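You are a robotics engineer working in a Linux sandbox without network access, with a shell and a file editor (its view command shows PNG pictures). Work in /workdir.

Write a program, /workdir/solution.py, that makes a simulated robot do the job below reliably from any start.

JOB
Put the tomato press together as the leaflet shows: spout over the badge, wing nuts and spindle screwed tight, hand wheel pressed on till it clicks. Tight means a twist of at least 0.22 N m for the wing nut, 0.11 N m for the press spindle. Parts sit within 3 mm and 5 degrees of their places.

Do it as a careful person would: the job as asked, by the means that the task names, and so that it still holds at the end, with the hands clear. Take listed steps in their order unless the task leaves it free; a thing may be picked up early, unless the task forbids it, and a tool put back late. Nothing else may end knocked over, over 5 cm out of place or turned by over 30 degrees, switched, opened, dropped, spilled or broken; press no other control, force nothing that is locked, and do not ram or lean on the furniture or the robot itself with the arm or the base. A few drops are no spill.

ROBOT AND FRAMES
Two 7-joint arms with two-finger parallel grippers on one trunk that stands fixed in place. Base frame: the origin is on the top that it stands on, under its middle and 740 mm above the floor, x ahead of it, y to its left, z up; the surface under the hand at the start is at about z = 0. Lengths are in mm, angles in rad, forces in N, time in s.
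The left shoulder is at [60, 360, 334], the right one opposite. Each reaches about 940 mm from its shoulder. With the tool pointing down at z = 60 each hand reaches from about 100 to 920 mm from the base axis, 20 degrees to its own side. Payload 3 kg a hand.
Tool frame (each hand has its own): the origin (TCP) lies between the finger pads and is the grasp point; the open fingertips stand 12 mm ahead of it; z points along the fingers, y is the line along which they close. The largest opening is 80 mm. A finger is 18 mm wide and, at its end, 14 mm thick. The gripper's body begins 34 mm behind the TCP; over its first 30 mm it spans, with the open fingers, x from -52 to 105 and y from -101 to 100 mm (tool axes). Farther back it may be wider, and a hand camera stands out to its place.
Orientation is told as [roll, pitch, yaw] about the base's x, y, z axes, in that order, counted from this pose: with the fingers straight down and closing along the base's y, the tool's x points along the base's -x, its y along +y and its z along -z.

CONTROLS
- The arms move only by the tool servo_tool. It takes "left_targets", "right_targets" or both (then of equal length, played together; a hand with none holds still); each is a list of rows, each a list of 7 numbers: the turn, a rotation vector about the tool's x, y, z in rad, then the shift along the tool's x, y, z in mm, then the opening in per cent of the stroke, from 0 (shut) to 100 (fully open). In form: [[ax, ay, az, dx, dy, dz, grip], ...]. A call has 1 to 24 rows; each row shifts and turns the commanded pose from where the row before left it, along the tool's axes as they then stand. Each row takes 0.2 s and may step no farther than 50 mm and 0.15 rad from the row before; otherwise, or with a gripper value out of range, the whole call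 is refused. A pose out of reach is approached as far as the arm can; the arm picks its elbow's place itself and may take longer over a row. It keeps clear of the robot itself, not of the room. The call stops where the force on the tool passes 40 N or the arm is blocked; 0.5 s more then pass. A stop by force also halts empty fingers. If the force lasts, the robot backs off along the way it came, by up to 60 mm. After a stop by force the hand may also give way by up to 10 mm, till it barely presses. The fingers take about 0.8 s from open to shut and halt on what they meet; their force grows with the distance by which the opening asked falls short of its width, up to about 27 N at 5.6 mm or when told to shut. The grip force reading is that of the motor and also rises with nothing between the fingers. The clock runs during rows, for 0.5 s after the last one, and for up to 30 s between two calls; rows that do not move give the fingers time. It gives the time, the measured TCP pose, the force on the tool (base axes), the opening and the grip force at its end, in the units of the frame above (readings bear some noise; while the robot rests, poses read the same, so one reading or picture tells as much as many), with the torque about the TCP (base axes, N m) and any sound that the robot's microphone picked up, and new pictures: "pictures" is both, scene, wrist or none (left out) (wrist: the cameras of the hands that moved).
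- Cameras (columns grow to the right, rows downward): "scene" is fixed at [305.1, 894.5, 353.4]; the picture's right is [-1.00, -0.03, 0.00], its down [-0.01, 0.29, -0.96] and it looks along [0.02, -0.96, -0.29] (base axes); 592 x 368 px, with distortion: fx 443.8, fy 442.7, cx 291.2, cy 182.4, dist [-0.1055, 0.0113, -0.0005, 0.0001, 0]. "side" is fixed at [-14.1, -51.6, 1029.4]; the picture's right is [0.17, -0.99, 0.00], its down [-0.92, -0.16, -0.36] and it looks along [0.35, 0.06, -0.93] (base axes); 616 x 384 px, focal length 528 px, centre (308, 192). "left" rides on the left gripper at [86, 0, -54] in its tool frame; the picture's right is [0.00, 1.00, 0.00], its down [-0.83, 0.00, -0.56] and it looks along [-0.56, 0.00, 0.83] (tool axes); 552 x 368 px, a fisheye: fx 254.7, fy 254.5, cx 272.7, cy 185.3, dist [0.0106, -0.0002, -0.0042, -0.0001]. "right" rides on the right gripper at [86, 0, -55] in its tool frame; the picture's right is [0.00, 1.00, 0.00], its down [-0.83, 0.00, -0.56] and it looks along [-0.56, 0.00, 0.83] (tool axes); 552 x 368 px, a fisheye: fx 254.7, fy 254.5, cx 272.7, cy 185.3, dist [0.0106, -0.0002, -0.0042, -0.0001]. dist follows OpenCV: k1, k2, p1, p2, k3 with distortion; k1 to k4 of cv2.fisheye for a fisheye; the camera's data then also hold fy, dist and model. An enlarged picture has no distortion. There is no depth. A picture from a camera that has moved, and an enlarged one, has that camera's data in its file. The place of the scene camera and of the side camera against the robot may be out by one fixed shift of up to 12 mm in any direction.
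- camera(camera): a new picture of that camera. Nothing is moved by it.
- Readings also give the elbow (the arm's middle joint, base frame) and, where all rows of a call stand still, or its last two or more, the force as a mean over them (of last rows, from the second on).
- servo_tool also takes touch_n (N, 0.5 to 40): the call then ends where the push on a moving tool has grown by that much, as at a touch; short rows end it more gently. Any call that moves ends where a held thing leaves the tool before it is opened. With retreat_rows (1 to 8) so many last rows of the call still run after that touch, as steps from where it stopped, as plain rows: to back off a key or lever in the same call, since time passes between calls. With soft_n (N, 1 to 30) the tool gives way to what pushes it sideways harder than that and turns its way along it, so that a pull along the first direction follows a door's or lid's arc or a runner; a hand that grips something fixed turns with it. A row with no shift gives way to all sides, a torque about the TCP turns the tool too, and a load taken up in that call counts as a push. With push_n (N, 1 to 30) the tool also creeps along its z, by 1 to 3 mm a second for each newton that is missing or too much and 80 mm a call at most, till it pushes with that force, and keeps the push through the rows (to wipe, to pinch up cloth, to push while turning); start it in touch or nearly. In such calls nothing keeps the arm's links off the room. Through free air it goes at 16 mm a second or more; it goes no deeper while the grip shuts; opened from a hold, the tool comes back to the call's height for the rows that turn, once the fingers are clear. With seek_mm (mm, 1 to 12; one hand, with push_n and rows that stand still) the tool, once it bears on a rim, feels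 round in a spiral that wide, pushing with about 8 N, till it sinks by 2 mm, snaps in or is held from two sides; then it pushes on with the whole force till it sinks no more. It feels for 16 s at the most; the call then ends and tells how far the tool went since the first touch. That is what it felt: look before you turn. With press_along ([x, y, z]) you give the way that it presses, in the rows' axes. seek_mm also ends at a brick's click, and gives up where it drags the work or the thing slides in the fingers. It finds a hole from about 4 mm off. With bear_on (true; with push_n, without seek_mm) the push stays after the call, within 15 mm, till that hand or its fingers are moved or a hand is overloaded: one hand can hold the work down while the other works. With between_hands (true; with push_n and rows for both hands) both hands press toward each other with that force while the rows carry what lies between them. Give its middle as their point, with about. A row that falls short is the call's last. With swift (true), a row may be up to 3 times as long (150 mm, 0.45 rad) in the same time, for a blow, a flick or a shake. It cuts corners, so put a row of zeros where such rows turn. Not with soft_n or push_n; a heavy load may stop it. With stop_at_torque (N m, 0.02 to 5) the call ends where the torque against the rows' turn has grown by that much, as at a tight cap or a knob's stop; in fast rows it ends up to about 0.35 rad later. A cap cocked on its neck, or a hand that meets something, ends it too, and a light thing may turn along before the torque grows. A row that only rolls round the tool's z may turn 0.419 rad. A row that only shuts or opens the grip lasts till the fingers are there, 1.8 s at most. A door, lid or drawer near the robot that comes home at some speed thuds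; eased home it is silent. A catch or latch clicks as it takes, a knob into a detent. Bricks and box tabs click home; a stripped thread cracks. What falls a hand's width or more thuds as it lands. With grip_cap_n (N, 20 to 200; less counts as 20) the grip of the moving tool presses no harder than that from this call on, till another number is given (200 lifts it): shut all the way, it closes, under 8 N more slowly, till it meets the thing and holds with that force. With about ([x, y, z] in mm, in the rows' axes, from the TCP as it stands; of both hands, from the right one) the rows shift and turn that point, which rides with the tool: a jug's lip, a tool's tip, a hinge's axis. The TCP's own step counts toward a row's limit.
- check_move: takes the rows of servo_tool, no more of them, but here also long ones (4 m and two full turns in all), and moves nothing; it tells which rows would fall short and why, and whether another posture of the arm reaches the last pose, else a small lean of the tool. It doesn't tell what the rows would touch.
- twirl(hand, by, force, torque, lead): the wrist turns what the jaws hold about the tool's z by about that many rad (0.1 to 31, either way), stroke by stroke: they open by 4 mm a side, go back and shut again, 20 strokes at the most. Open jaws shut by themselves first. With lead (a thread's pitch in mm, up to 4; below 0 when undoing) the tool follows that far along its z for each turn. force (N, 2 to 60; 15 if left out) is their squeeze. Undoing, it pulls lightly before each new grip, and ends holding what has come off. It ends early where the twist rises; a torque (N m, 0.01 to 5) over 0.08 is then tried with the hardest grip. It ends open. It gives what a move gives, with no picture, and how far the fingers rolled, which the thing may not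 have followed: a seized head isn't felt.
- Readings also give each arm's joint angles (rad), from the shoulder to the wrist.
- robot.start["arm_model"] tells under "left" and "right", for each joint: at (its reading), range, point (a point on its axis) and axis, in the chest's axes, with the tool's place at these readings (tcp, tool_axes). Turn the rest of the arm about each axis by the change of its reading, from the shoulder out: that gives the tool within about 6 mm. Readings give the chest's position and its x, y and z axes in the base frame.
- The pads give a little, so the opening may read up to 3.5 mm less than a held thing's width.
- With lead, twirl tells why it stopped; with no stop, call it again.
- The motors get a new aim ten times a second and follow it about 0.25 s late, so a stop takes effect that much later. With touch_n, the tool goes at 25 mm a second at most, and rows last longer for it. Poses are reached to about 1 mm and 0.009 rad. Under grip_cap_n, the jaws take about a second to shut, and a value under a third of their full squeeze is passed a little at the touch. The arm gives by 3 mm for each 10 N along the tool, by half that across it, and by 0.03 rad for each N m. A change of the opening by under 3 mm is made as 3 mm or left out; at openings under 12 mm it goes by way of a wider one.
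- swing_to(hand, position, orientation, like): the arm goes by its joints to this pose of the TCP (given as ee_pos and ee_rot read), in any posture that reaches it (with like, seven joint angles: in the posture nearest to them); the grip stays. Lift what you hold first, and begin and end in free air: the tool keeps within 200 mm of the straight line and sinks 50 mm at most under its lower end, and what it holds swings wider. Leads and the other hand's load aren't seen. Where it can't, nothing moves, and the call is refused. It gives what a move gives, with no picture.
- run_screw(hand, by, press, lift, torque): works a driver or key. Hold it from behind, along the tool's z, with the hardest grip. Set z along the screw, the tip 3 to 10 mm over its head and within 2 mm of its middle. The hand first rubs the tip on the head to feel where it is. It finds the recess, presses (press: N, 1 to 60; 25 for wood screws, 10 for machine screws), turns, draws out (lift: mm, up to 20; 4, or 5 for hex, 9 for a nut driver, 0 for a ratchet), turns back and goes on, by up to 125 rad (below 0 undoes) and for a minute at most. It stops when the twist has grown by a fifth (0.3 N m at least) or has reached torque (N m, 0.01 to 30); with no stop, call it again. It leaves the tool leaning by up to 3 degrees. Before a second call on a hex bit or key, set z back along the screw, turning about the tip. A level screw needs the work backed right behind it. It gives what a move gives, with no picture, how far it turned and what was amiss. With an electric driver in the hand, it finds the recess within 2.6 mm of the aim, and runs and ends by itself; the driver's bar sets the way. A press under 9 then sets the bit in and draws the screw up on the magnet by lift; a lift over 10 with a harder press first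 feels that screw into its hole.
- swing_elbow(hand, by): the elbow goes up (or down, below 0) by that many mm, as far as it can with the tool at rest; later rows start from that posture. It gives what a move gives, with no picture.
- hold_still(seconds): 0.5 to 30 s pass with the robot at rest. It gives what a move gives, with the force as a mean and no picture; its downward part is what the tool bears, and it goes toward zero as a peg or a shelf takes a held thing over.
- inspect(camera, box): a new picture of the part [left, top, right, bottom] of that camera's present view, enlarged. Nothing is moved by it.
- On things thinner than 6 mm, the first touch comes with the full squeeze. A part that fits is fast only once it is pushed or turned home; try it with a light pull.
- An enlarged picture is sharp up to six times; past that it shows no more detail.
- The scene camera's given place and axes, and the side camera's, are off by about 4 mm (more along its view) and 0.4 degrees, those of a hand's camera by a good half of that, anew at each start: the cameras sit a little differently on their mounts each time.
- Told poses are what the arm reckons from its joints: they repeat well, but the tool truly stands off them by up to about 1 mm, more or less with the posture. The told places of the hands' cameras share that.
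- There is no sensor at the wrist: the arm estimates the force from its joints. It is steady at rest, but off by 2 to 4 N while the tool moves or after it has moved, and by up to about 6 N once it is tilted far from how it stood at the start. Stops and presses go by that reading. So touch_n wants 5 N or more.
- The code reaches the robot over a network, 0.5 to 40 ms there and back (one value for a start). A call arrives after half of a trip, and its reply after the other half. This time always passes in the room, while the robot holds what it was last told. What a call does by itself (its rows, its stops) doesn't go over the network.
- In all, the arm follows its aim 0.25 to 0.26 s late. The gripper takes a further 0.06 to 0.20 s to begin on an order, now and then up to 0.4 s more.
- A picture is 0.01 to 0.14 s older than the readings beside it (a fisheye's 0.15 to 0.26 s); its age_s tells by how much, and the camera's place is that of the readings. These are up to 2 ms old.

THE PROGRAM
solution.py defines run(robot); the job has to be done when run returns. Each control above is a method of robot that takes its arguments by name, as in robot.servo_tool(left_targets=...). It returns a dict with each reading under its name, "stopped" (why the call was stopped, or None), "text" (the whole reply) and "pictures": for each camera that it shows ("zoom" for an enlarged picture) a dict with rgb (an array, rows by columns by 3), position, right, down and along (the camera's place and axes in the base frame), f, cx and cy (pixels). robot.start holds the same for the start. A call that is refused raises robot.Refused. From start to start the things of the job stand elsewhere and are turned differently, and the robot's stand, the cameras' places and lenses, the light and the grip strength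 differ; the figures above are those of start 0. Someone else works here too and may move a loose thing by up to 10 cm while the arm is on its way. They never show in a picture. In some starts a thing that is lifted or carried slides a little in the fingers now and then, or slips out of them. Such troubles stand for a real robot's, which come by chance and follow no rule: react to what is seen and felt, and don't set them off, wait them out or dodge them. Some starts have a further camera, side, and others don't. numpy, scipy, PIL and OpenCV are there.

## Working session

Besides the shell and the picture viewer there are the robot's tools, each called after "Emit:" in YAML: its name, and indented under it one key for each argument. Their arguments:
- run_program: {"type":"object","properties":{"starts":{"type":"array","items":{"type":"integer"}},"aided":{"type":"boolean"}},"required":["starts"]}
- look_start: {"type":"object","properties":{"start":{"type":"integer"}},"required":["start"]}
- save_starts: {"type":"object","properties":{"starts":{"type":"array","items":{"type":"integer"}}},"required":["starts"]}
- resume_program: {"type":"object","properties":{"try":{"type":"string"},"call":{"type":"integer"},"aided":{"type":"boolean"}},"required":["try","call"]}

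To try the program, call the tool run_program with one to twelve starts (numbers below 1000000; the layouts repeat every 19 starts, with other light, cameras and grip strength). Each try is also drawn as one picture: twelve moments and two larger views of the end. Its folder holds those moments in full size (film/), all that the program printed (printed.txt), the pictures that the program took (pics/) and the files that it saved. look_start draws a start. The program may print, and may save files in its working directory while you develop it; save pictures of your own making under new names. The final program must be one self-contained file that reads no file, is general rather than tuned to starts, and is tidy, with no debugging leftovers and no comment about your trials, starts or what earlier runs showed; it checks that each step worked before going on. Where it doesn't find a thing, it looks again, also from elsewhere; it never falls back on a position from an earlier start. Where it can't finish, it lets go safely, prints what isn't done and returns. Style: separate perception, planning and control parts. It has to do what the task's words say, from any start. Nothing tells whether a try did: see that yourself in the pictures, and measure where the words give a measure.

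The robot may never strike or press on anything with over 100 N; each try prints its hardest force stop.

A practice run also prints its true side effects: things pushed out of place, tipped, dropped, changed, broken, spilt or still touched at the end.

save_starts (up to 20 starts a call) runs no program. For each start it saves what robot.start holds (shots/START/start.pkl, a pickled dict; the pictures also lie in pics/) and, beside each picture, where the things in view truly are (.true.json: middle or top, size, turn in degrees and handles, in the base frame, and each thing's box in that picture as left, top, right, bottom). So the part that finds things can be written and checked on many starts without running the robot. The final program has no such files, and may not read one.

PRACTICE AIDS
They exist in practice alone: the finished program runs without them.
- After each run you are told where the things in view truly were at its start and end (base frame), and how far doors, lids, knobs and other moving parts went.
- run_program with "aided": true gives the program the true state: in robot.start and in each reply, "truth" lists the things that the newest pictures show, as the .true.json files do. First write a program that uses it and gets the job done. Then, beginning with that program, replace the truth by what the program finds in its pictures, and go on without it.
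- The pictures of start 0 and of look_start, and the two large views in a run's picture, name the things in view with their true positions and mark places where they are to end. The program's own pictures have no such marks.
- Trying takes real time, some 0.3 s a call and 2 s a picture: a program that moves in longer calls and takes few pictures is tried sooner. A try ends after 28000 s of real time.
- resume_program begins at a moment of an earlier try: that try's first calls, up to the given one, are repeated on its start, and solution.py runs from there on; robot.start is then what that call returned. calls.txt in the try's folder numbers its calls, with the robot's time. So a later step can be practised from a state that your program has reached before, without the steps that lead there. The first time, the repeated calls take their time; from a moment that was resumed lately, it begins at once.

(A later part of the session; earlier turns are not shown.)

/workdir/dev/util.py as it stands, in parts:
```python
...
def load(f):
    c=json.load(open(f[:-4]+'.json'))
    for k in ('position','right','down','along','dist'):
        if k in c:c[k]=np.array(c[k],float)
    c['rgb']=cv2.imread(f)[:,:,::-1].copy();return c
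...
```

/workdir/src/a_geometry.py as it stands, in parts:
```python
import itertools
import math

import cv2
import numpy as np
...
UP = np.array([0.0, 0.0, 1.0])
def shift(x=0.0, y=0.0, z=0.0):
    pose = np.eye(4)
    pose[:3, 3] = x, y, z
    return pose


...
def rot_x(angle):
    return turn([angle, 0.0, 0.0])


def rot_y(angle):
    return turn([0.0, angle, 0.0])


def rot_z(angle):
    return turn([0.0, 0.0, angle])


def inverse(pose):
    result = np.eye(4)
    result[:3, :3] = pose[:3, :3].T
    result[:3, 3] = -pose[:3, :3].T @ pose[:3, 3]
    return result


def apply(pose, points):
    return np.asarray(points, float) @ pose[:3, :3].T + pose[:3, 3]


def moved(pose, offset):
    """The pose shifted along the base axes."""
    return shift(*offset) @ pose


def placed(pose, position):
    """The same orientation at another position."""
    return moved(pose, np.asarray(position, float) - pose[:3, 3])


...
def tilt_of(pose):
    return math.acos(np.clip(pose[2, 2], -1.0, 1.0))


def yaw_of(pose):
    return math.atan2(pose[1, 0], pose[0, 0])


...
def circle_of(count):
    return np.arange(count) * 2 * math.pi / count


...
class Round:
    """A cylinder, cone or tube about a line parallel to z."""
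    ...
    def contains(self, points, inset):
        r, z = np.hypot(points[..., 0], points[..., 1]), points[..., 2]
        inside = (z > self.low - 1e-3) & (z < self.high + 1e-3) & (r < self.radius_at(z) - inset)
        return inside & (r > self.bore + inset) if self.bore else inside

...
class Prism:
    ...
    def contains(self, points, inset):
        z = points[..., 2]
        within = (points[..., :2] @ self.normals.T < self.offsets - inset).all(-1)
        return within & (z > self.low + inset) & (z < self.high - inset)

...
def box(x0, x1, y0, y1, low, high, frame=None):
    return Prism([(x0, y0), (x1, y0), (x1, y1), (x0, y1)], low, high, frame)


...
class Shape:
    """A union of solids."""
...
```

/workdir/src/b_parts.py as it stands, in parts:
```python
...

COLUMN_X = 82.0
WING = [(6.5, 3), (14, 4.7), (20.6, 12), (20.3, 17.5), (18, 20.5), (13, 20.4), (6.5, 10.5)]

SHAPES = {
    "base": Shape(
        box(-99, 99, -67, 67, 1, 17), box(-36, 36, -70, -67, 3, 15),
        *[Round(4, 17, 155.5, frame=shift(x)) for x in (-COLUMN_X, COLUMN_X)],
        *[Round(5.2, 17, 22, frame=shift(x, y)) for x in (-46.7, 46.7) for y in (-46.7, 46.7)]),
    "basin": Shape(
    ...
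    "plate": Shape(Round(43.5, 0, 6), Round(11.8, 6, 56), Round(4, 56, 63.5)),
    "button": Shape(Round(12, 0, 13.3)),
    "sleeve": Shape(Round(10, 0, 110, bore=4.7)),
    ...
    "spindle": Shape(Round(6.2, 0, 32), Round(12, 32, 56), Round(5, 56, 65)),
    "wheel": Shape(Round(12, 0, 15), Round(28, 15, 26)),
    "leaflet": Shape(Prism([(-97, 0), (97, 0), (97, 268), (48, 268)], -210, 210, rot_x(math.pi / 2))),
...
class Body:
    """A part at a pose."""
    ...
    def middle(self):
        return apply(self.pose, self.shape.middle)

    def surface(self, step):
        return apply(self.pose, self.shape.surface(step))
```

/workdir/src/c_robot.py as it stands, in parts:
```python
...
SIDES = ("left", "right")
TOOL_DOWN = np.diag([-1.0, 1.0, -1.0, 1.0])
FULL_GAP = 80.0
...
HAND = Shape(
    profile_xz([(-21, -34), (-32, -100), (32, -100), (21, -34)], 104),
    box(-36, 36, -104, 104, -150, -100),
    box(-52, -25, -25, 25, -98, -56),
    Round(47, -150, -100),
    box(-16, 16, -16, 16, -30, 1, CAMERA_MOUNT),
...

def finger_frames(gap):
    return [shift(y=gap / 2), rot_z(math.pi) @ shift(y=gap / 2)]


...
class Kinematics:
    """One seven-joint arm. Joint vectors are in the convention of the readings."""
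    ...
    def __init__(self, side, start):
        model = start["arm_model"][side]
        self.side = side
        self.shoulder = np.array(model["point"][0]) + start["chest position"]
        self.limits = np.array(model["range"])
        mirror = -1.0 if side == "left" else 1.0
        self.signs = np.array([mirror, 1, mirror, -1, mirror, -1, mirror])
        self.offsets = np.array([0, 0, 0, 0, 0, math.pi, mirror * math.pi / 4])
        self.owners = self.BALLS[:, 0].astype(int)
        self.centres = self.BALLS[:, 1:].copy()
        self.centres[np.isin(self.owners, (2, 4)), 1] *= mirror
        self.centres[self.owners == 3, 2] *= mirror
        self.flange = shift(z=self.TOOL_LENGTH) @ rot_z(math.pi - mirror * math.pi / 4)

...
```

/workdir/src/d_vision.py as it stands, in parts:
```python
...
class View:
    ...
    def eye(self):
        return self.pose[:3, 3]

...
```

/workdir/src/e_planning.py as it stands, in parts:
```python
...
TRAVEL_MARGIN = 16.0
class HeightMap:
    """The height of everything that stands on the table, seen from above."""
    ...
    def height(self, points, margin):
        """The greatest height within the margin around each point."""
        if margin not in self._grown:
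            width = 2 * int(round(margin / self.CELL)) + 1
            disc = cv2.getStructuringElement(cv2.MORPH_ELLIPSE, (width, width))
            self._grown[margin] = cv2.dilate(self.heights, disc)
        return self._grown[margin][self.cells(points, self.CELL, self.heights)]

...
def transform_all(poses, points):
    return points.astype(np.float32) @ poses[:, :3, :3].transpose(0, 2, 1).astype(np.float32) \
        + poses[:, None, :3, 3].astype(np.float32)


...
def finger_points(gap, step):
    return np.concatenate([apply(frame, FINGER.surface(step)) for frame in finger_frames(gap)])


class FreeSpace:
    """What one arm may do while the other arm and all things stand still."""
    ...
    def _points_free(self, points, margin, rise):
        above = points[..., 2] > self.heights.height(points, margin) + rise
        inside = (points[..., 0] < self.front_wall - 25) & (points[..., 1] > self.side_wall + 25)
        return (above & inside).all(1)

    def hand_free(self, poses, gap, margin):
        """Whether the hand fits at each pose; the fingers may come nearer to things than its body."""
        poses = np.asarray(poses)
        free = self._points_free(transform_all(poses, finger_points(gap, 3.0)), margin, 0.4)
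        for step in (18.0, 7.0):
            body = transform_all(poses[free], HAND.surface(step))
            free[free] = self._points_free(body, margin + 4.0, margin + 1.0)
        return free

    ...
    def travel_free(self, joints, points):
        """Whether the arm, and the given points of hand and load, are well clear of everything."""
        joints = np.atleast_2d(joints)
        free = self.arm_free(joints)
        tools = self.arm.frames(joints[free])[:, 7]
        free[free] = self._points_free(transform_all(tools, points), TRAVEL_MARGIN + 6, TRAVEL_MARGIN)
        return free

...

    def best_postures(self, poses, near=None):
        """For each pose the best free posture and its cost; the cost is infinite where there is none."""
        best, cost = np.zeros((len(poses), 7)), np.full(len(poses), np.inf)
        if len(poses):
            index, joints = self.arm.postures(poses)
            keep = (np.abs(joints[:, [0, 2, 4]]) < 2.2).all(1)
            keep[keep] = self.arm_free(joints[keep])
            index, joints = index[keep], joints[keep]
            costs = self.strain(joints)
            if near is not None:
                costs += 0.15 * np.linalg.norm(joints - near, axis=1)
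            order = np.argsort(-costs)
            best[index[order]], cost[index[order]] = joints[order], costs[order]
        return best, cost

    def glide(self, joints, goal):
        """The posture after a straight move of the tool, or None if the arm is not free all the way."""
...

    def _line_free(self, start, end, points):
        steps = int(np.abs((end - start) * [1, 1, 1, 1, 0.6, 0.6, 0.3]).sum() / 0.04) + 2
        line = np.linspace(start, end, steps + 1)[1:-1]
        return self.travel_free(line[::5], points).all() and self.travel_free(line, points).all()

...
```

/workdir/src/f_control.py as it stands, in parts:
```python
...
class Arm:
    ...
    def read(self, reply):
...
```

View /workdir/v/a.png

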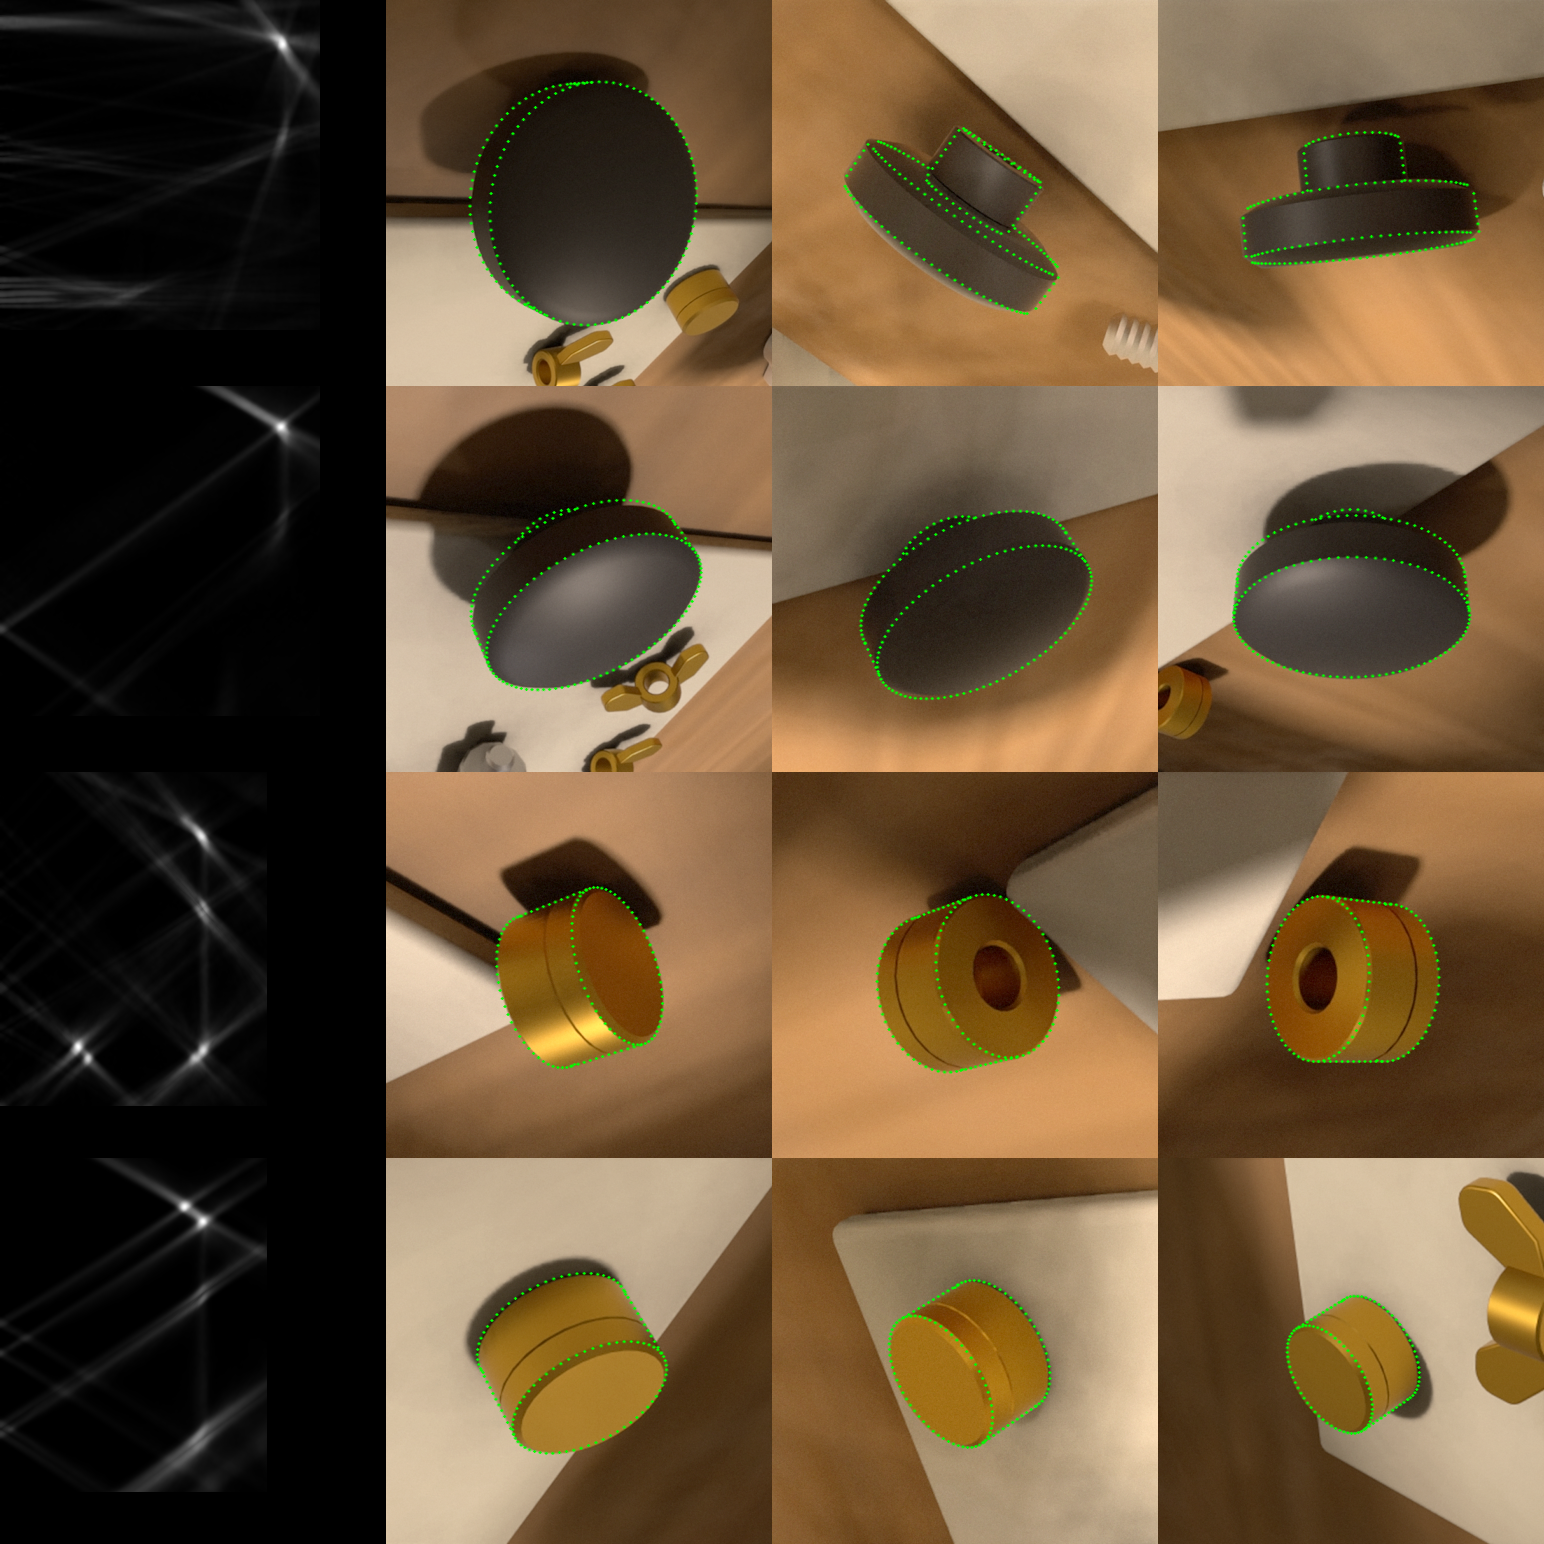

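View /workdir/v/b.png

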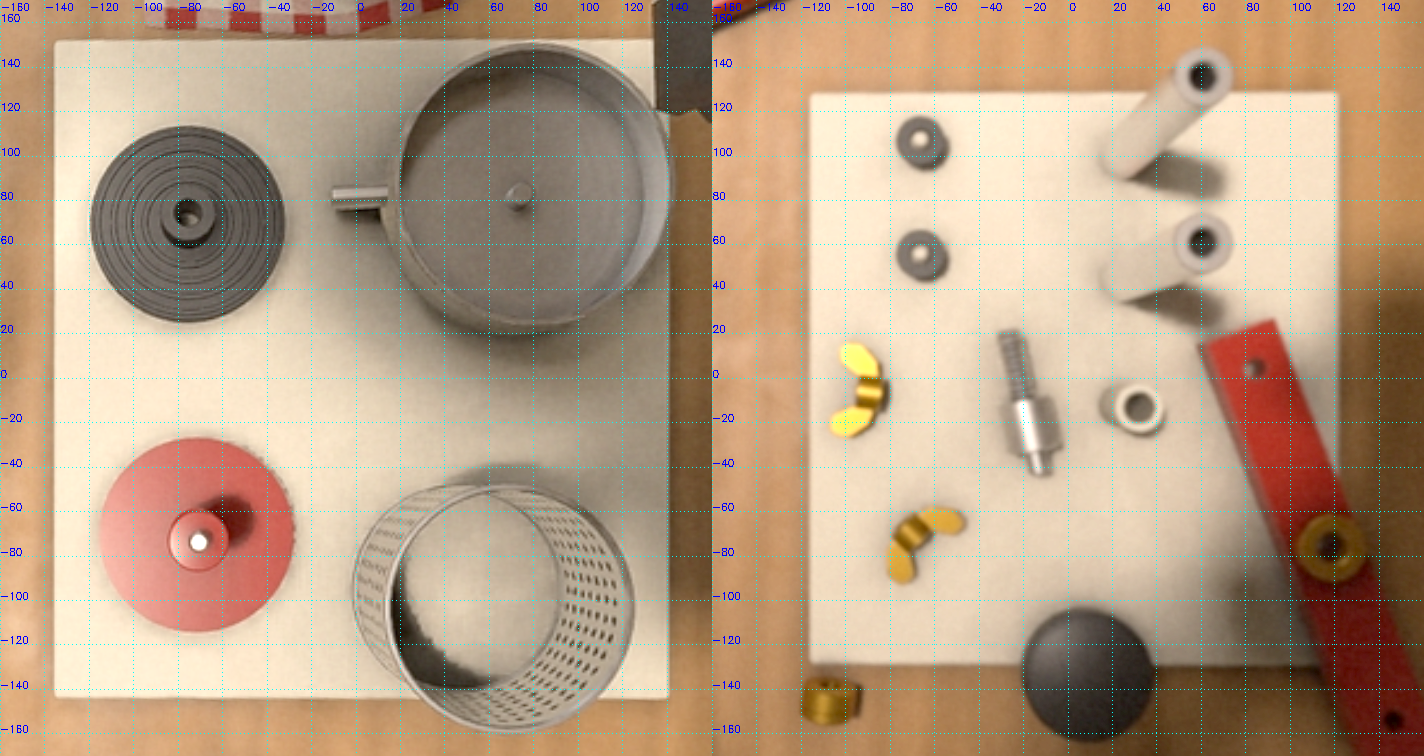

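```bash
cd /workdir && python3 - <<'EOF'
import re
s=open('src/b_parts.py').read()
s=s.replace('''"button": Shape(Round(12, 0, 13.3)),''','''"button": Shape(Round(12, 0.3, 9, bore=4.7), Round(12, 9, 13.3)),''')
s=s.replace('''"wheel": Shape(Round(12, 0, 15), Round(28, 15, 26)),''','''"wheel": Shape(Round(12.7, 0, 15), Round(28, 15.2, 25.2)),
    "drying board": Shape(box(-138, 138, -148, 148, 0, BOARD_TOP)),
    "peg board": Shape(
        box(-119, 119, -129, 129, 0, BOARD_TOP), Round(9.4, BOARD_TOP, 42, bore=6.8, frame=TUBE),
        *[Round(3.5, BOARD_TOP, 40, frame=peg) for peg in SLEEVE_PEGS],
        *[Round(r, BOARD_TOP, top, frame=peg) for peg in WASHER_PEGS for r, top in ((7, 16), (3.3, 22))]),''')
s=s.replace('''COLUMN_X = 82.0
''','''COLUMN_X = 82.0
BOARD_TOP = 8.0
TUBE, SLEEVE_PEGS, WASHER_PEGS = shift(20, -12), (shift(20, 100), shift(20, 45)), (shift(-70, 105), shift(-70, 55))
''')
s+='''

class Fit(NamedTuple):
    """How a part goes onto another one."""

    kind: str
    mate: str
    seat: tuple      # its place in the mate's frame
    entry: float     # how far above its seat it first meets anything
    fixing: str = "rests"
    drop: float = 0.0    # how far above its seat it may be let go


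COLUMNS = (COLUMN_X, -COLUMN_X)
LEAFLET_STEPS = [
    Fit("basin", "base", (0, 0, 18), 8),
    Fit("disc", "basin", (0, 0, 4), 10),
    Fit("drum", "disc", (0, 0, 0), 7),
    Fit("plate", "drum", (0, 0, 22), 44),
    Fit("button", "plate", (0, 0, 56), 8, drop=4),
    *[Fit("sleeve", "base", (x, 0, 18), 138, drop=8) for x in COLUMNS],
    Fit("crossbar", "base", (0, 0, 128), 28),
    *[Fit("washer", "base", (x, 0, 144), 12, drop=5) for x in COLUMNS],
    *[Fit("nut", "base", (x, 0, 147), 9, "screwed") for x in COLUMNS],
    Fit("spindle", "crossbar", (0, 0, -8), 32, "screwed"),
    Fit("wheel", "spindle", (0, 0, 56), 9, "pressed"),
]


def look_alikes(kind, pose, count=24):
    """The poses at which a part of this kind fills the same space."""
    if kind in ("base", "basin"):
        return [pose]
    if kind in ("crossbar", "nut"):
        return [pose, pose @ rot_z(math.pi)]
    poses = [pose]
    if kind in ("sleeve", "washer", "drum") and pose[2, 2] < 0.5:
        poses.append(pose @ shift(z=SHAPES[kind].high[2]) @ rot_x(math.pi))
    if tilt_of(pose) > 0.1:
        poses = [p @ rot_z(math.atan2(p[2, 1], p[2, 0])) for p in poses]
    return [p @ rot_z(a) for p in poses for a in circle_of(count)]
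'''
open('src/b_parts.py','w').write(s)
s=open('src/a_geometry.py').read()
s=s.replace("import math\n","import math\nfrom typing import NamedTuple\n",1)
open('src/a_geometry.py','w').write(s)
EOF
cat > src/e_zgrasps.py <<'EOF'


# ======================================================================================
# Planning II: grips, and the moves that bring a part to its place
# ======================================================================================

PAD_MIDDLE = 3.4


class Grasp(NamedTuple):
    pose: np.ndarray     # of the tool, in the part's frame
    width: float
    lean: float          # of the tool against the part's axis
    cost: float


def pinches(point, width, leans, spins=(0.0,), depths=(PAD_MIDDLE, 6.0, 8.0), cost=0.0):
    """Grips across a point of a part. The depth is how far ahead of the TCP that point lies."""
    return [Grasp(shift(*point) @ rot_z(spin) @ rot_y(lean) @ TOOL_DOWN @ shift(z=-depth), width, lean,
                  cost + 0.6 * abs(lean) + 0.25 * (depth - depths[0]))
            for lean in np.radians(leans) for spin in spins for depth in depths]


def wall_pinches(radius, height, width, angles):
    grasps = pinches((0, radius, height), width, (0, -15, 15, 30), (0.0, math.pi), (PAD_MIDDLE,))
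    return [g._replace(pose=rot_z(a) @ g.pose) for a in angles for g in grasps]


SLIGHT_LEANS = (0, -15, 15, -30, 30, 45)
ALL_LEANS = (0, *[sign * lean for lean in (15, 30, 40, 50, 62, 75, 90, 110, 130) for sign in (1, -1)])
QUARTER = math.pi / 2
GRASPS = {
    "basin": wall_pinches(58.75, 17.5, 2.5, np.radians([0, -20, 20, -40, 40, -135, 135, -150, 150])),
    "disc": pinches((0, 0, 18), 23.6, SLIGHT_LEANS),
    "drum": wall_pinches(46.5, 57, 3.0, [0.0]),
    "plate": pinches((0, 0, 46), 23.6, SLIGHT_LEANS + (-45, 60, -60, 75, 90), depths=(PAD_MIDDLE,)),
    "button": pinches((0, 0, 8), 24, ALL_LEANS, depths=(6.0, 8.0)),
    "sleeve": pinches((0, 0, 104), 20, (0,), depths=(PAD_MIDDLE,))
    + pinches((0, 0, 97), 20, ALL_LEANS[1:15], depths=(PAD_MIDDLE, 6.0), cost=0.5),
    "crossbar": pinches((0, 0, 9), 32, SLIGHT_LEANS[:5], depths=(5.0, 7.0))
    + pinches((28, 0, 9), 32, SLIGHT_LEANS[:5], (0.0, math.pi), (5.0, 7.0), cost=2.0),
    "washer": pinches((0, 0, 1.5), 22, (0, -15, 15), depths=(8.0, 9.5, 11.3)),
    "nut": pinches((0, 0, 15), 41.5, ALL_LEANS + (150, -150, 180), (QUARTER,), (PAD_MIDDLE, 6.0, 8.0, 9.2))
    + [Grasp(shift(z=7) @ rot_x(QUARTER) @ g.pose, 14.5, QUARTER, g.cost)
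       for g in pinches((0, 0, 0), 14.5, (0,), (0.0, math.pi), (6.0,), cost=3.0)],
    "spindle": pinches((0, 0, 46), 23.6, ALL_LEANS)
    + pinches((0, 0, 22), 12.5, (-90, 90), depths=(PAD_MIDDLE,), cost=3.0),
    "wheel": pinches((0, 0, 20), 56, SLIGHT_LEANS + (-45,), depths=(PAD_MIDDLE, 6.0)),
}


class Place(NamedTuple):
    """Somewhere for a part to be: all the poses that will do."""

    poses: list
    entry: float = 0.0
    drop: float = 0.0
    support: Body = None
    straight: bool = False     # whether the hand must be in line with the part
    cost: float = 0.0


class Hold(NamedTuple):
    """A hand on a part."""

    part: np.ndarray
    grasp: Grasp
    opening: float
    rise: float
    cost: float
    joints: np.ndarray = None
    hover: np.ndarray = None

    @property
    def tool(self):
        return moved(self.part @ self.grasp.pose, self.rise * UP)


class Move(NamedTuple):
    side: str
    pick: Hold
    put: Hold
    place: Place

    @property
    def cost(self):
        return self.pick.cost + self.put.cost + self.pick.grasp.cost + self.place.cost


def hand_points(gap, load=None, grasp=None):
    """Points on the hand, and on a shape that it holds, in the tool's frame."""
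    points = [HAND.surface(12.0), finger_points(gap, 8.0)]
    if load is not None:
        points.append(apply(inverse(grasp), load.surface(9.0)))
    return np.concatenate(points)


def clears_part(shape, hold):
    """Whether the open hand can come straight down to its hold without touching the part."""
    points = np.concatenate([finger_points(hold.opening, 3.0), PALM])
    lifted = apply(hold.grasp.pose, points) + np.array([-1.2, 2, 5, 9, 14, 22, 34])[:, None, None] * hold.part[2, :3]
    return not shape.contains(lifted, -1.5).any()


class MovePlanner:
    """Finds the first of the moves that take one part to its goal."""

    def __init__(self, body, spaces):
        self.body, self.spaces, self.grasps = body, spaces, GRASPS[body.kind]
        self._fitting, self._reached = {}, {}

    def _fitting_holds(self, place, index):
        """The holds with one grasp for which the hand has room."""
        key = id(place), index
        if key not in self._fitting:
            grasp, space, holds = self.grasps[index], self.spaces["left"], {}
            tools = np.array(place.poses) @ grasp.pose
            for rise, play in itertools.product(sorted({0.0, place.drop / 2, place.drop}), (6.0, 3.5)):
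                opening = min(max(grasp.width + 2 * play, 13.0), FULL_GAP)
                todo = np.array([k for k, tool in enumerate(tools) if k not in holds and tool[2, 2] < 0.2], int)
                poses = shift(z=rise) @ tools[todo]
                fits = space.hand_free(poses, opening, 1.5)
                fits[fits] = space.fingers_free(poses[fits], grasp.width - 1, 0.0)
                roomy = space.hand_free(poses[fits], opening, 4.5)
                for k, easy in zip(todo[fits], roomy):
                    cost = 0.2 * rise + 0.2 * (6 - play) + (0.0 if easy else 1.0) + 0.5 * (1 + tools[k, 2, 2])
                    cost += 4.0 * abs(tools[k, 2, 1])
                    holds[k] = Hold(place.poses[k], grasp, opening, rise, cost)
            self._fitting[key] = place, sorted(holds.values(), key=lambda hold: hold.cost)
        return self._fitting[key][1]

    def _best_hold(self, side, place, index):
        key = side, id(place), index
        if key not in self._reached:
            space, holds = self.spaces[side], self._fitting_holds(place, index)
            joints, strain = space.best_postures([hold.tool for hold in holds], wrist_room=place.straight)
            ranked = [hold._replace(joints=q, cost=hold.cost + s) for hold, q, s in zip(holds, joints, strain) if s < np.inf]
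            ranked.sort(key=lambda hold: hold.cost)
            checked = (self._with_hover(space, hold, place) for hold in ranked[:8])
            self._reached[key] = next((hold for hold in checked if hold), None)
        return self._reached[key]

    def _with_hover(self, space, hold, place):
        for opening in (hold.opening, hold.opening + 10):
            hold = hold._replace(opening=min(opening, FULL_GAP))
            if clears_part(self.body.shape, hold) and space.hand_free([hold.tool], hold.opening, 1.5)[0]:
                points = hand_points(hold.opening, self.body.shape, hold.grasp.pose)
                hover = space.rise_clear(hold.joints, points, max(place.entry + 20, 45))
                return None if hover is None else hold._replace(hover=hover)
        return None

    def carry(self, start, end):
        """The cheapest single move between two places, or None."""
        bounds = []
        for index, grasp in enumerate(self.grasps):
            if (grasp.lean == 0 or not end.straight) and self._fitting_holds(start, index) \
                    and self._fitting_holds(end, index):
                least = sum(self._fitting_holds(place, index)[0].cost for place in (start, end))
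                bounds.append((least + grasp.cost + end.cost, index))
        best = None
        for bound, index in sorted(bounds):
            if best and best.cost < bound + 1.5:
                break
            for side in self.spaces:
                pick = self._best_hold(side, start, index)
                put = pick and self._best_hold(side, end, index)
                if put and (not best or Move(side, pick, put, end).cost < best.cost):
                    best = Move(side, pick, put, end)
        return best

    def _place_at(self, pose):
        return Place(look_alikes(self.body.kind, pose))

    def _by_way_of(self, start, stands, goal):
        best = None
        for stand in stands:
            if best and best.cost < stand.cost + 6:
                break
            move = self.carry(start, stand)
            if move and (not best or move.cost < best.cost) and self.carry(self._place_at(move.put.part), goal):
                best = move
        return best

    def first_move(self, goal, stands, spots):
        """Straight to the goal; else to a stand where the part is gripped anew; else to an open spot."""
        start = self._place_at(self.body.pose)
        move = self.carry(start, goal) or self._by_way_of(start, stands, goal)
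        for spot in [] if move else spots:
            move = self.carry(start, spot)
            there = move and self._place_at(move.put.part)
            if move and (self.carry(there, goal) or self._by_way_of(there, stands, goal)):
                return move
            move = None
        return move
EOF
python3 - <<'EOF'
s=open('/workdir/src/e_planning.py').read()
s=s.replace('''    def hand_free(self, poses, gap, margin):
        """Whether the hand fits at each pose; the fingers may come nearer to things than its body."""
        poses = np.asarray(poses)
        free = self._points_free(transform_all(poses, finger_points(gap, 3.0)), margin, 0.4)
''','''    def fingers_free(self, poses, gap, margin):
        return self._points_free(transform_all(poses, finger_points(gap, 3.0)), margin, 0.7)

    def hand_free(self, poses, gap, margin):
        """Whether the hand fits at each pose; the fingers may come nearer to things than its body."""
        poses = np.asarray(poses)
        free = self.fingers_free(poses, gap, margin)
''')
s=s.replace('''    def best_postures(self, poses, near=None):''','''    def best_postures(self, poses, near=None, wrist_room=False):''')
s=s.replace('''            if near is not None:
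''','''            if wrist_room:
                costs += 3.0 * np.abs(joints[:, 6] - self.arm.stroke_start)
            if near is not None:
''')
s=s.replace('''    def _line_free(''','''    def rise_clear(self, joints, points, least):
        """The posture straight above this one from which the arm may travel, or None."""
        tool = self.arm.tool(joints)
        for lift in least + np.arange(0, 200, 20):
            raised = moved(tool, lift * UP)
            if self._points_free(apply(raised, points)[None], TRAVEL_MARGIN + 6, TRAVEL_MARGIN + 3)[0]:
                hover = self.glide(joints, raised)
                if hover is None or self.travel_free(hover, points)[0]:
                    return hover
        return None

    def _line_free(''',1)
open('/workdir/src/e_planning.py','w').write(s)
s=open('/workdir/src/c_robot.py').read()
s=s.replace('''

def finger_frames''','''PALM = box(-24, 24, -70, 70, -36, -32).surface(5.0)


def finger_frames''',1)
s=s.replace('''        self.owners =''','''        self.stroke_start = -mirror * math.pi / 2
        self.owners =''')
open('/workdir/src/c_robot.py','w').write(s)
EOF
python3 - <<'EOF'
import pickle
S=pickle.load(open('/workdir/shots/0/start.pkl','rb'))
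print(S.keys());print(S['arm_model']['left']['range'],S['arm_model']['right']['range'])
EOF
```

```text
dict_keys(['stopped', 'text', 't', 'left_ee_pos', 'left_ee_rot', 'left_ft_force', 'left_torque', 'left_finger_gap', 'left_finger_force', 'left_joint angles', 'left_elbow', 'right_ee_pos', 'right_ee_rot', 'right_ft_force', 'right_torque', 'right_finger_gap', 'right_finger_force', 'right_joint angles', 'right_elbow', 'chest position', 'chest axes', 'pictures', 'arm_model'])
[[-2.86234, 2.86234], [-1.72788, 1.72788], [-2.86234, 2.86234], [0.10472, 3.03687], [-2.86234, 2.86234], [-0.57596, 3.12414], [-3.64774, 2.07694]] [[-2.86234, 2.86234], [-1.72788, 1.72788], [-2.86234, 2.86234], [0.10472, 3.03687], [-2.86234, 2.86234], [-0.57596, 3.12414], [-3.64774, 2.07694]]
```

```bash
cd /workdir && sed -i 's|self.stroke_start = -mirror \* math.pi / 2|self.stroke_start = self.limits[6].mean() - mirror * math.pi / 2|' src/c_robot.py && cat >> src/e_zgrasps.py <<'EOF'


def all_yaws(pose):
    return [shift(*pose[:3, 3]) @ rot_z(a) @ placed(pose, (0, 0, 0)) for a in circle_of(24)]


def goal_of(fit, mate):
    pose = mate.pose @ shift(*fit.seat)
    if fit.kind not in ("basin", "crossbar"):
        pose = shift(*pose[:3, 3])
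    poses = all_yaws(pose) if fit.kind == "nut" else look_alikes(fit.kind, pose)
    return Place(poses, fit.entry, fit.drop, mate, straight=fit.fixing != "rests")


def open_ground(boards, heights, radius):
    """Points on the boards that have flat ground all round, and the board of each."""
    found = []
    for board in boards:
        points = apply(board.pose, [(x, y, BOARD_TOP) for x in (-85, 0, 85) for y in (-90, 0, 90)])
        found += [(p, board) for p in points[heights.height(points, radius) < BOARD_TOP + 1]]
    return found


def stands_for(body, scene, heights):
    """Where a part may be stood upright, to be gripped anew from above."""
    stands = []

    def add(pose, support, cost, entry=0.0):
        if heights.height(pose[:3, 3], 24.0) < pose[2, 3] + entry + 2:
            poses = look_alikes(body.kind, pose) if body.kind == "basin" else all_yaws(shift(*pose[:3, 3]))
            stands.append(Place(poses, entry, support=support, cost=cost))

    for support in scene.built:
        if (body.kind, support.kind) == ("nut", "crossbar"):
            for x in (-46, 46):
                add(support.pose @ shift(x, 0, 16), support, 0.0)
    for board in scene.boards:
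        if (body.kind, board.kind) == ("spindle", "peg board"):
            add(board.pose @ TUBE @ shift(z=10), board, 0.0, 32.0)
        if (body.kind, board.kind) == ("nut", "peg board"):
            for peg in WASHER_PEGS:
                add(board.pose @ peg @ shift(z=16), board, 2.0, 6.0)
    if body.kind not in ("spindle", "sleeve"):
        for point, board in open_ground(scene.boards, heights, min(body.shape.reach, 60.0) + 15):
            add(placed(body.pose if body.kind == "basin" else np.eye(4), point), board,
                3.0 + np.linalg.norm(point - body.middle) / 300)
    return sorted(stands, key=lambda stand: stand.cost)[:8]


def spots_for(body, scene, heights):
    """Where a part may be laid down as it lies now, but with room around it."""
    ground = open_ground(scene.boards, heights, body.shape.reach + 25)
    ground.sort(key=lambda found: np.linalg.norm(found[0] - [380, body.middle[1] / 2, 0]))
    spots = []
    for point, board in ground[:4]:
        for yaw in circle_of(4):
            pose = rot_z(yaw - yaw_of(body.pose @ rot_y(-QUARTER))) @ body.pose
            pose = moved(pose, point - apply(pose, body.shape.middle))
            lowest = apply(pose, body.shape.surface(3.0))[:, 2].min()
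            spots.append(Place([moved(pose, (BOARD_TOP - lowest) * UP)], support=board))
    return spots
EOF
cat > src/e_ascene.py <<'EOF'


class Scene:
    """What is known about the table."""

    def __init__(self):
        self.loose, self.built, self.boards, self.others = [], [], [], []
        self.walls = (math.inf, -math.inf)

    def bodies(self, without=()):
        return [b for b in self.loose + self.built + self.boards + self.others if b not in without]

    def blockers(self, without=()):
        return [(b.shape, b.pose) for b in self.loose + self.built if b not in without]

    def part(self, kind):
        return next(b for b in self.built if b.kind == kind)
EOF
cat > dev/truth.py <<'EOF'
NAMES={'press base':'base','juice basin':'basin','draining disc':'disc','pierced drum':'drum','pressing plate':'plate','thrust button':'button','press crossbar':'crossbar','column sleeve':'sleeve','washer':'washer','wing nut':'nut','press spindle':'spindle','hand wheel':'wheel','press leaflet':'leaflet'}
def truth_scene(things):
    sc=Scene()
    for t in things:
        k=NAMES.get(t['name'])
        if not k: continue
        yaw=math.radians(t['yaw']+(90 if k=='leaflet' else 0))
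        b=Body(k,shift(*t['centre'])@rot_z(yaw)@rot_x(math.radians(t['tilt']))@shift(*-SHAPES[k].middle))
        (sc.built if k=='base' else sc.others if k=='leaflet' else sc.loose).append(b)
    s=sorted((b.middle for b in sc.loose if b.kind=='sleeve'),key=lambda p:-p[1])
    w=sorted((b.middle for b in sc.loose if b.kind=='washer'),key=lambda p:-p[1])
    d=s[0]+s[1]-w[0]-w[1];a=math.atan2(d[1],d[0])-math.atan2(-15,180)
    peg=shift(s[0][0],s[0][1],0)@rot_z(a)@shift(-20,-100)
    c=np.round(peg[:2,3]/10)*10
    sc.boards=[Body('peg board',peg),Body('drying board',shift(c[0]+3,c[1]+542))]
    sc.walls=(740+c[0]-340,-635+c[1]+250)
    return sc
EOF
cat > dev/p1.py <<'EOF'
exec(open('/workdir/dev/vis.py').read());exec(open('/workdir/dev/truth.py').read())
PARK={'left':np.array([-0.6,-0.75,0,2.35,0,1.54,0]),'right':np.array([0.0,-0.75,0,2.35,0,1.54,0])}
def load_poses(n):
    try: return pickle.load(open('/workdir/dev/poses.pkl','rb'))[n]
    except Exception: return None
for n in map(int,sys.argv[1:]):
    S=pickle.load(open(f'shots/{n}/start.pkl','rb'))
    sc=truth_scene(max((json.load(open(f))['things'] for f in glob.glob(f'shots/{n}/pics/*.true.json')),key=len))
    K={s:Kinematics(s,S) for s in SIDES};out=[];T0=time.time()
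    for fit in LEAFLET_STEPS:
        body=[b for b in sc.loose if b.kind==fit.kind][0]
        txt=fit.kind+':'
        for rep in range(4):
            t=time.time()
            H=HeightMap(sc.bodies([body]));sp={s:FreeSpace(H,sc.walls,K[s],K[o],PARK[o]) for s,o in zip(SIDES,SIDES[::-1])}
            goal=goal_of(fit,sc.part(fit.mate))
            m=MovePlanner(body,sp).first_move(goal,stands_for(body,sc,H),spots_for(body,sc,H))
            if m is None: txt+=' NONE(%.0fs)'%(time.time()-t);body.pose=goal.poses[0];break
            txt+=' %s%d/%.1f'%(m.side[0],np.degrees(m.pick.grasp.lean),m.cost)+('' if m.place is goal else '>%s(%d)'%(m.place.support.kind[:3],m.put.part[2,3]))+('(%.0fs)'%(time.time()-t) if time.time()-t>8 else '')
            body.pose=m.put.part
            if m.place is goal: break
        out.append(txt);sc.loose.remove(body);sc.built.append(body)
    print(n,'%.0fs'%(time.time()-T0),' | '.join(out),flush=True)
EOF
export OMP_NUM_THREADS=1; (timeout 500 python3 dev/p1.py 0 1 & timeout 500 python3 dev/p1.py 4 11; wait)
```

```text
4 17s basin: l0/0.1 | disc: l-29/5.4>dry(8) l0/2.2 | drum: l0/0.1 | plate: r0/1.0 | button: l75/5.2 | sleeve: l0/1.3 | sleeve: r0/1.7 | crossbar: r0/0.2 | washer: l-14/2.1 | washer: l0/2.4 | nut: l75/4.7>cro(143) l0/1.0 | nut: l75/4.5>cro(143) r0/0.4 | spindle: r62/2.8>peg(10) l0/1.1 | wheel: l0/1.8
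0 19s basin: l0/2.3 | disc: l-29/5.6>dry(8) l0/2.1 | drum: l0/0.1 | plate: r0/0.7 | button: l0/1.0 | sleeve: l0/1.5 | sleeve: l0/1.6 | crossbar: r0/0.8 | washer: l0/1.5 | washer: l0/1.6 | nut: NONE(0s) | nut: r110/5.0>peg(15) r62/2.7>cro(143) l0/0.4 | spindle: NONE(1s) | wheel: r0/1.9
1 20s basin: l0/0.4 | disc: l-29/5.5>dry(8) l0/2.3 | drum: l0/0.5 | plate: r0/1.0 | button: l0/1.7 | sleeve: r50/1.8 | sleeve: l0/1.4 | crossbar: r0/0.6 | washer: r0/2.0 | washer: l0/1.4 | nut: l-62/3.3>cro(143) r0/1.4 | nut: NONE(0s) | spindle: r75/3.5>peg(10) l0/1.5 | wheel: l0/2.0
11 24s basin: l0/2.4 | disc: l29/6.6>dry(8) l0/4.1 | drum: r0/1.2 | plate: r-14/2.5 | button: l-14/2.5 | sleeve: l50/1.8 | sleeve: r0/1.9 | crossbar: r0/0.5 | washer: r-14/2.3 | washer: l0/1.9 | nut: NONE(6s) | nut: l90/3.6>peg(15) l62/4.1>cro(143) r0/1.7 | spindle: r-50/2.9>peg(10) r0/2.1 | wheel: r45/6.0>peg(8) r0/2.4
```

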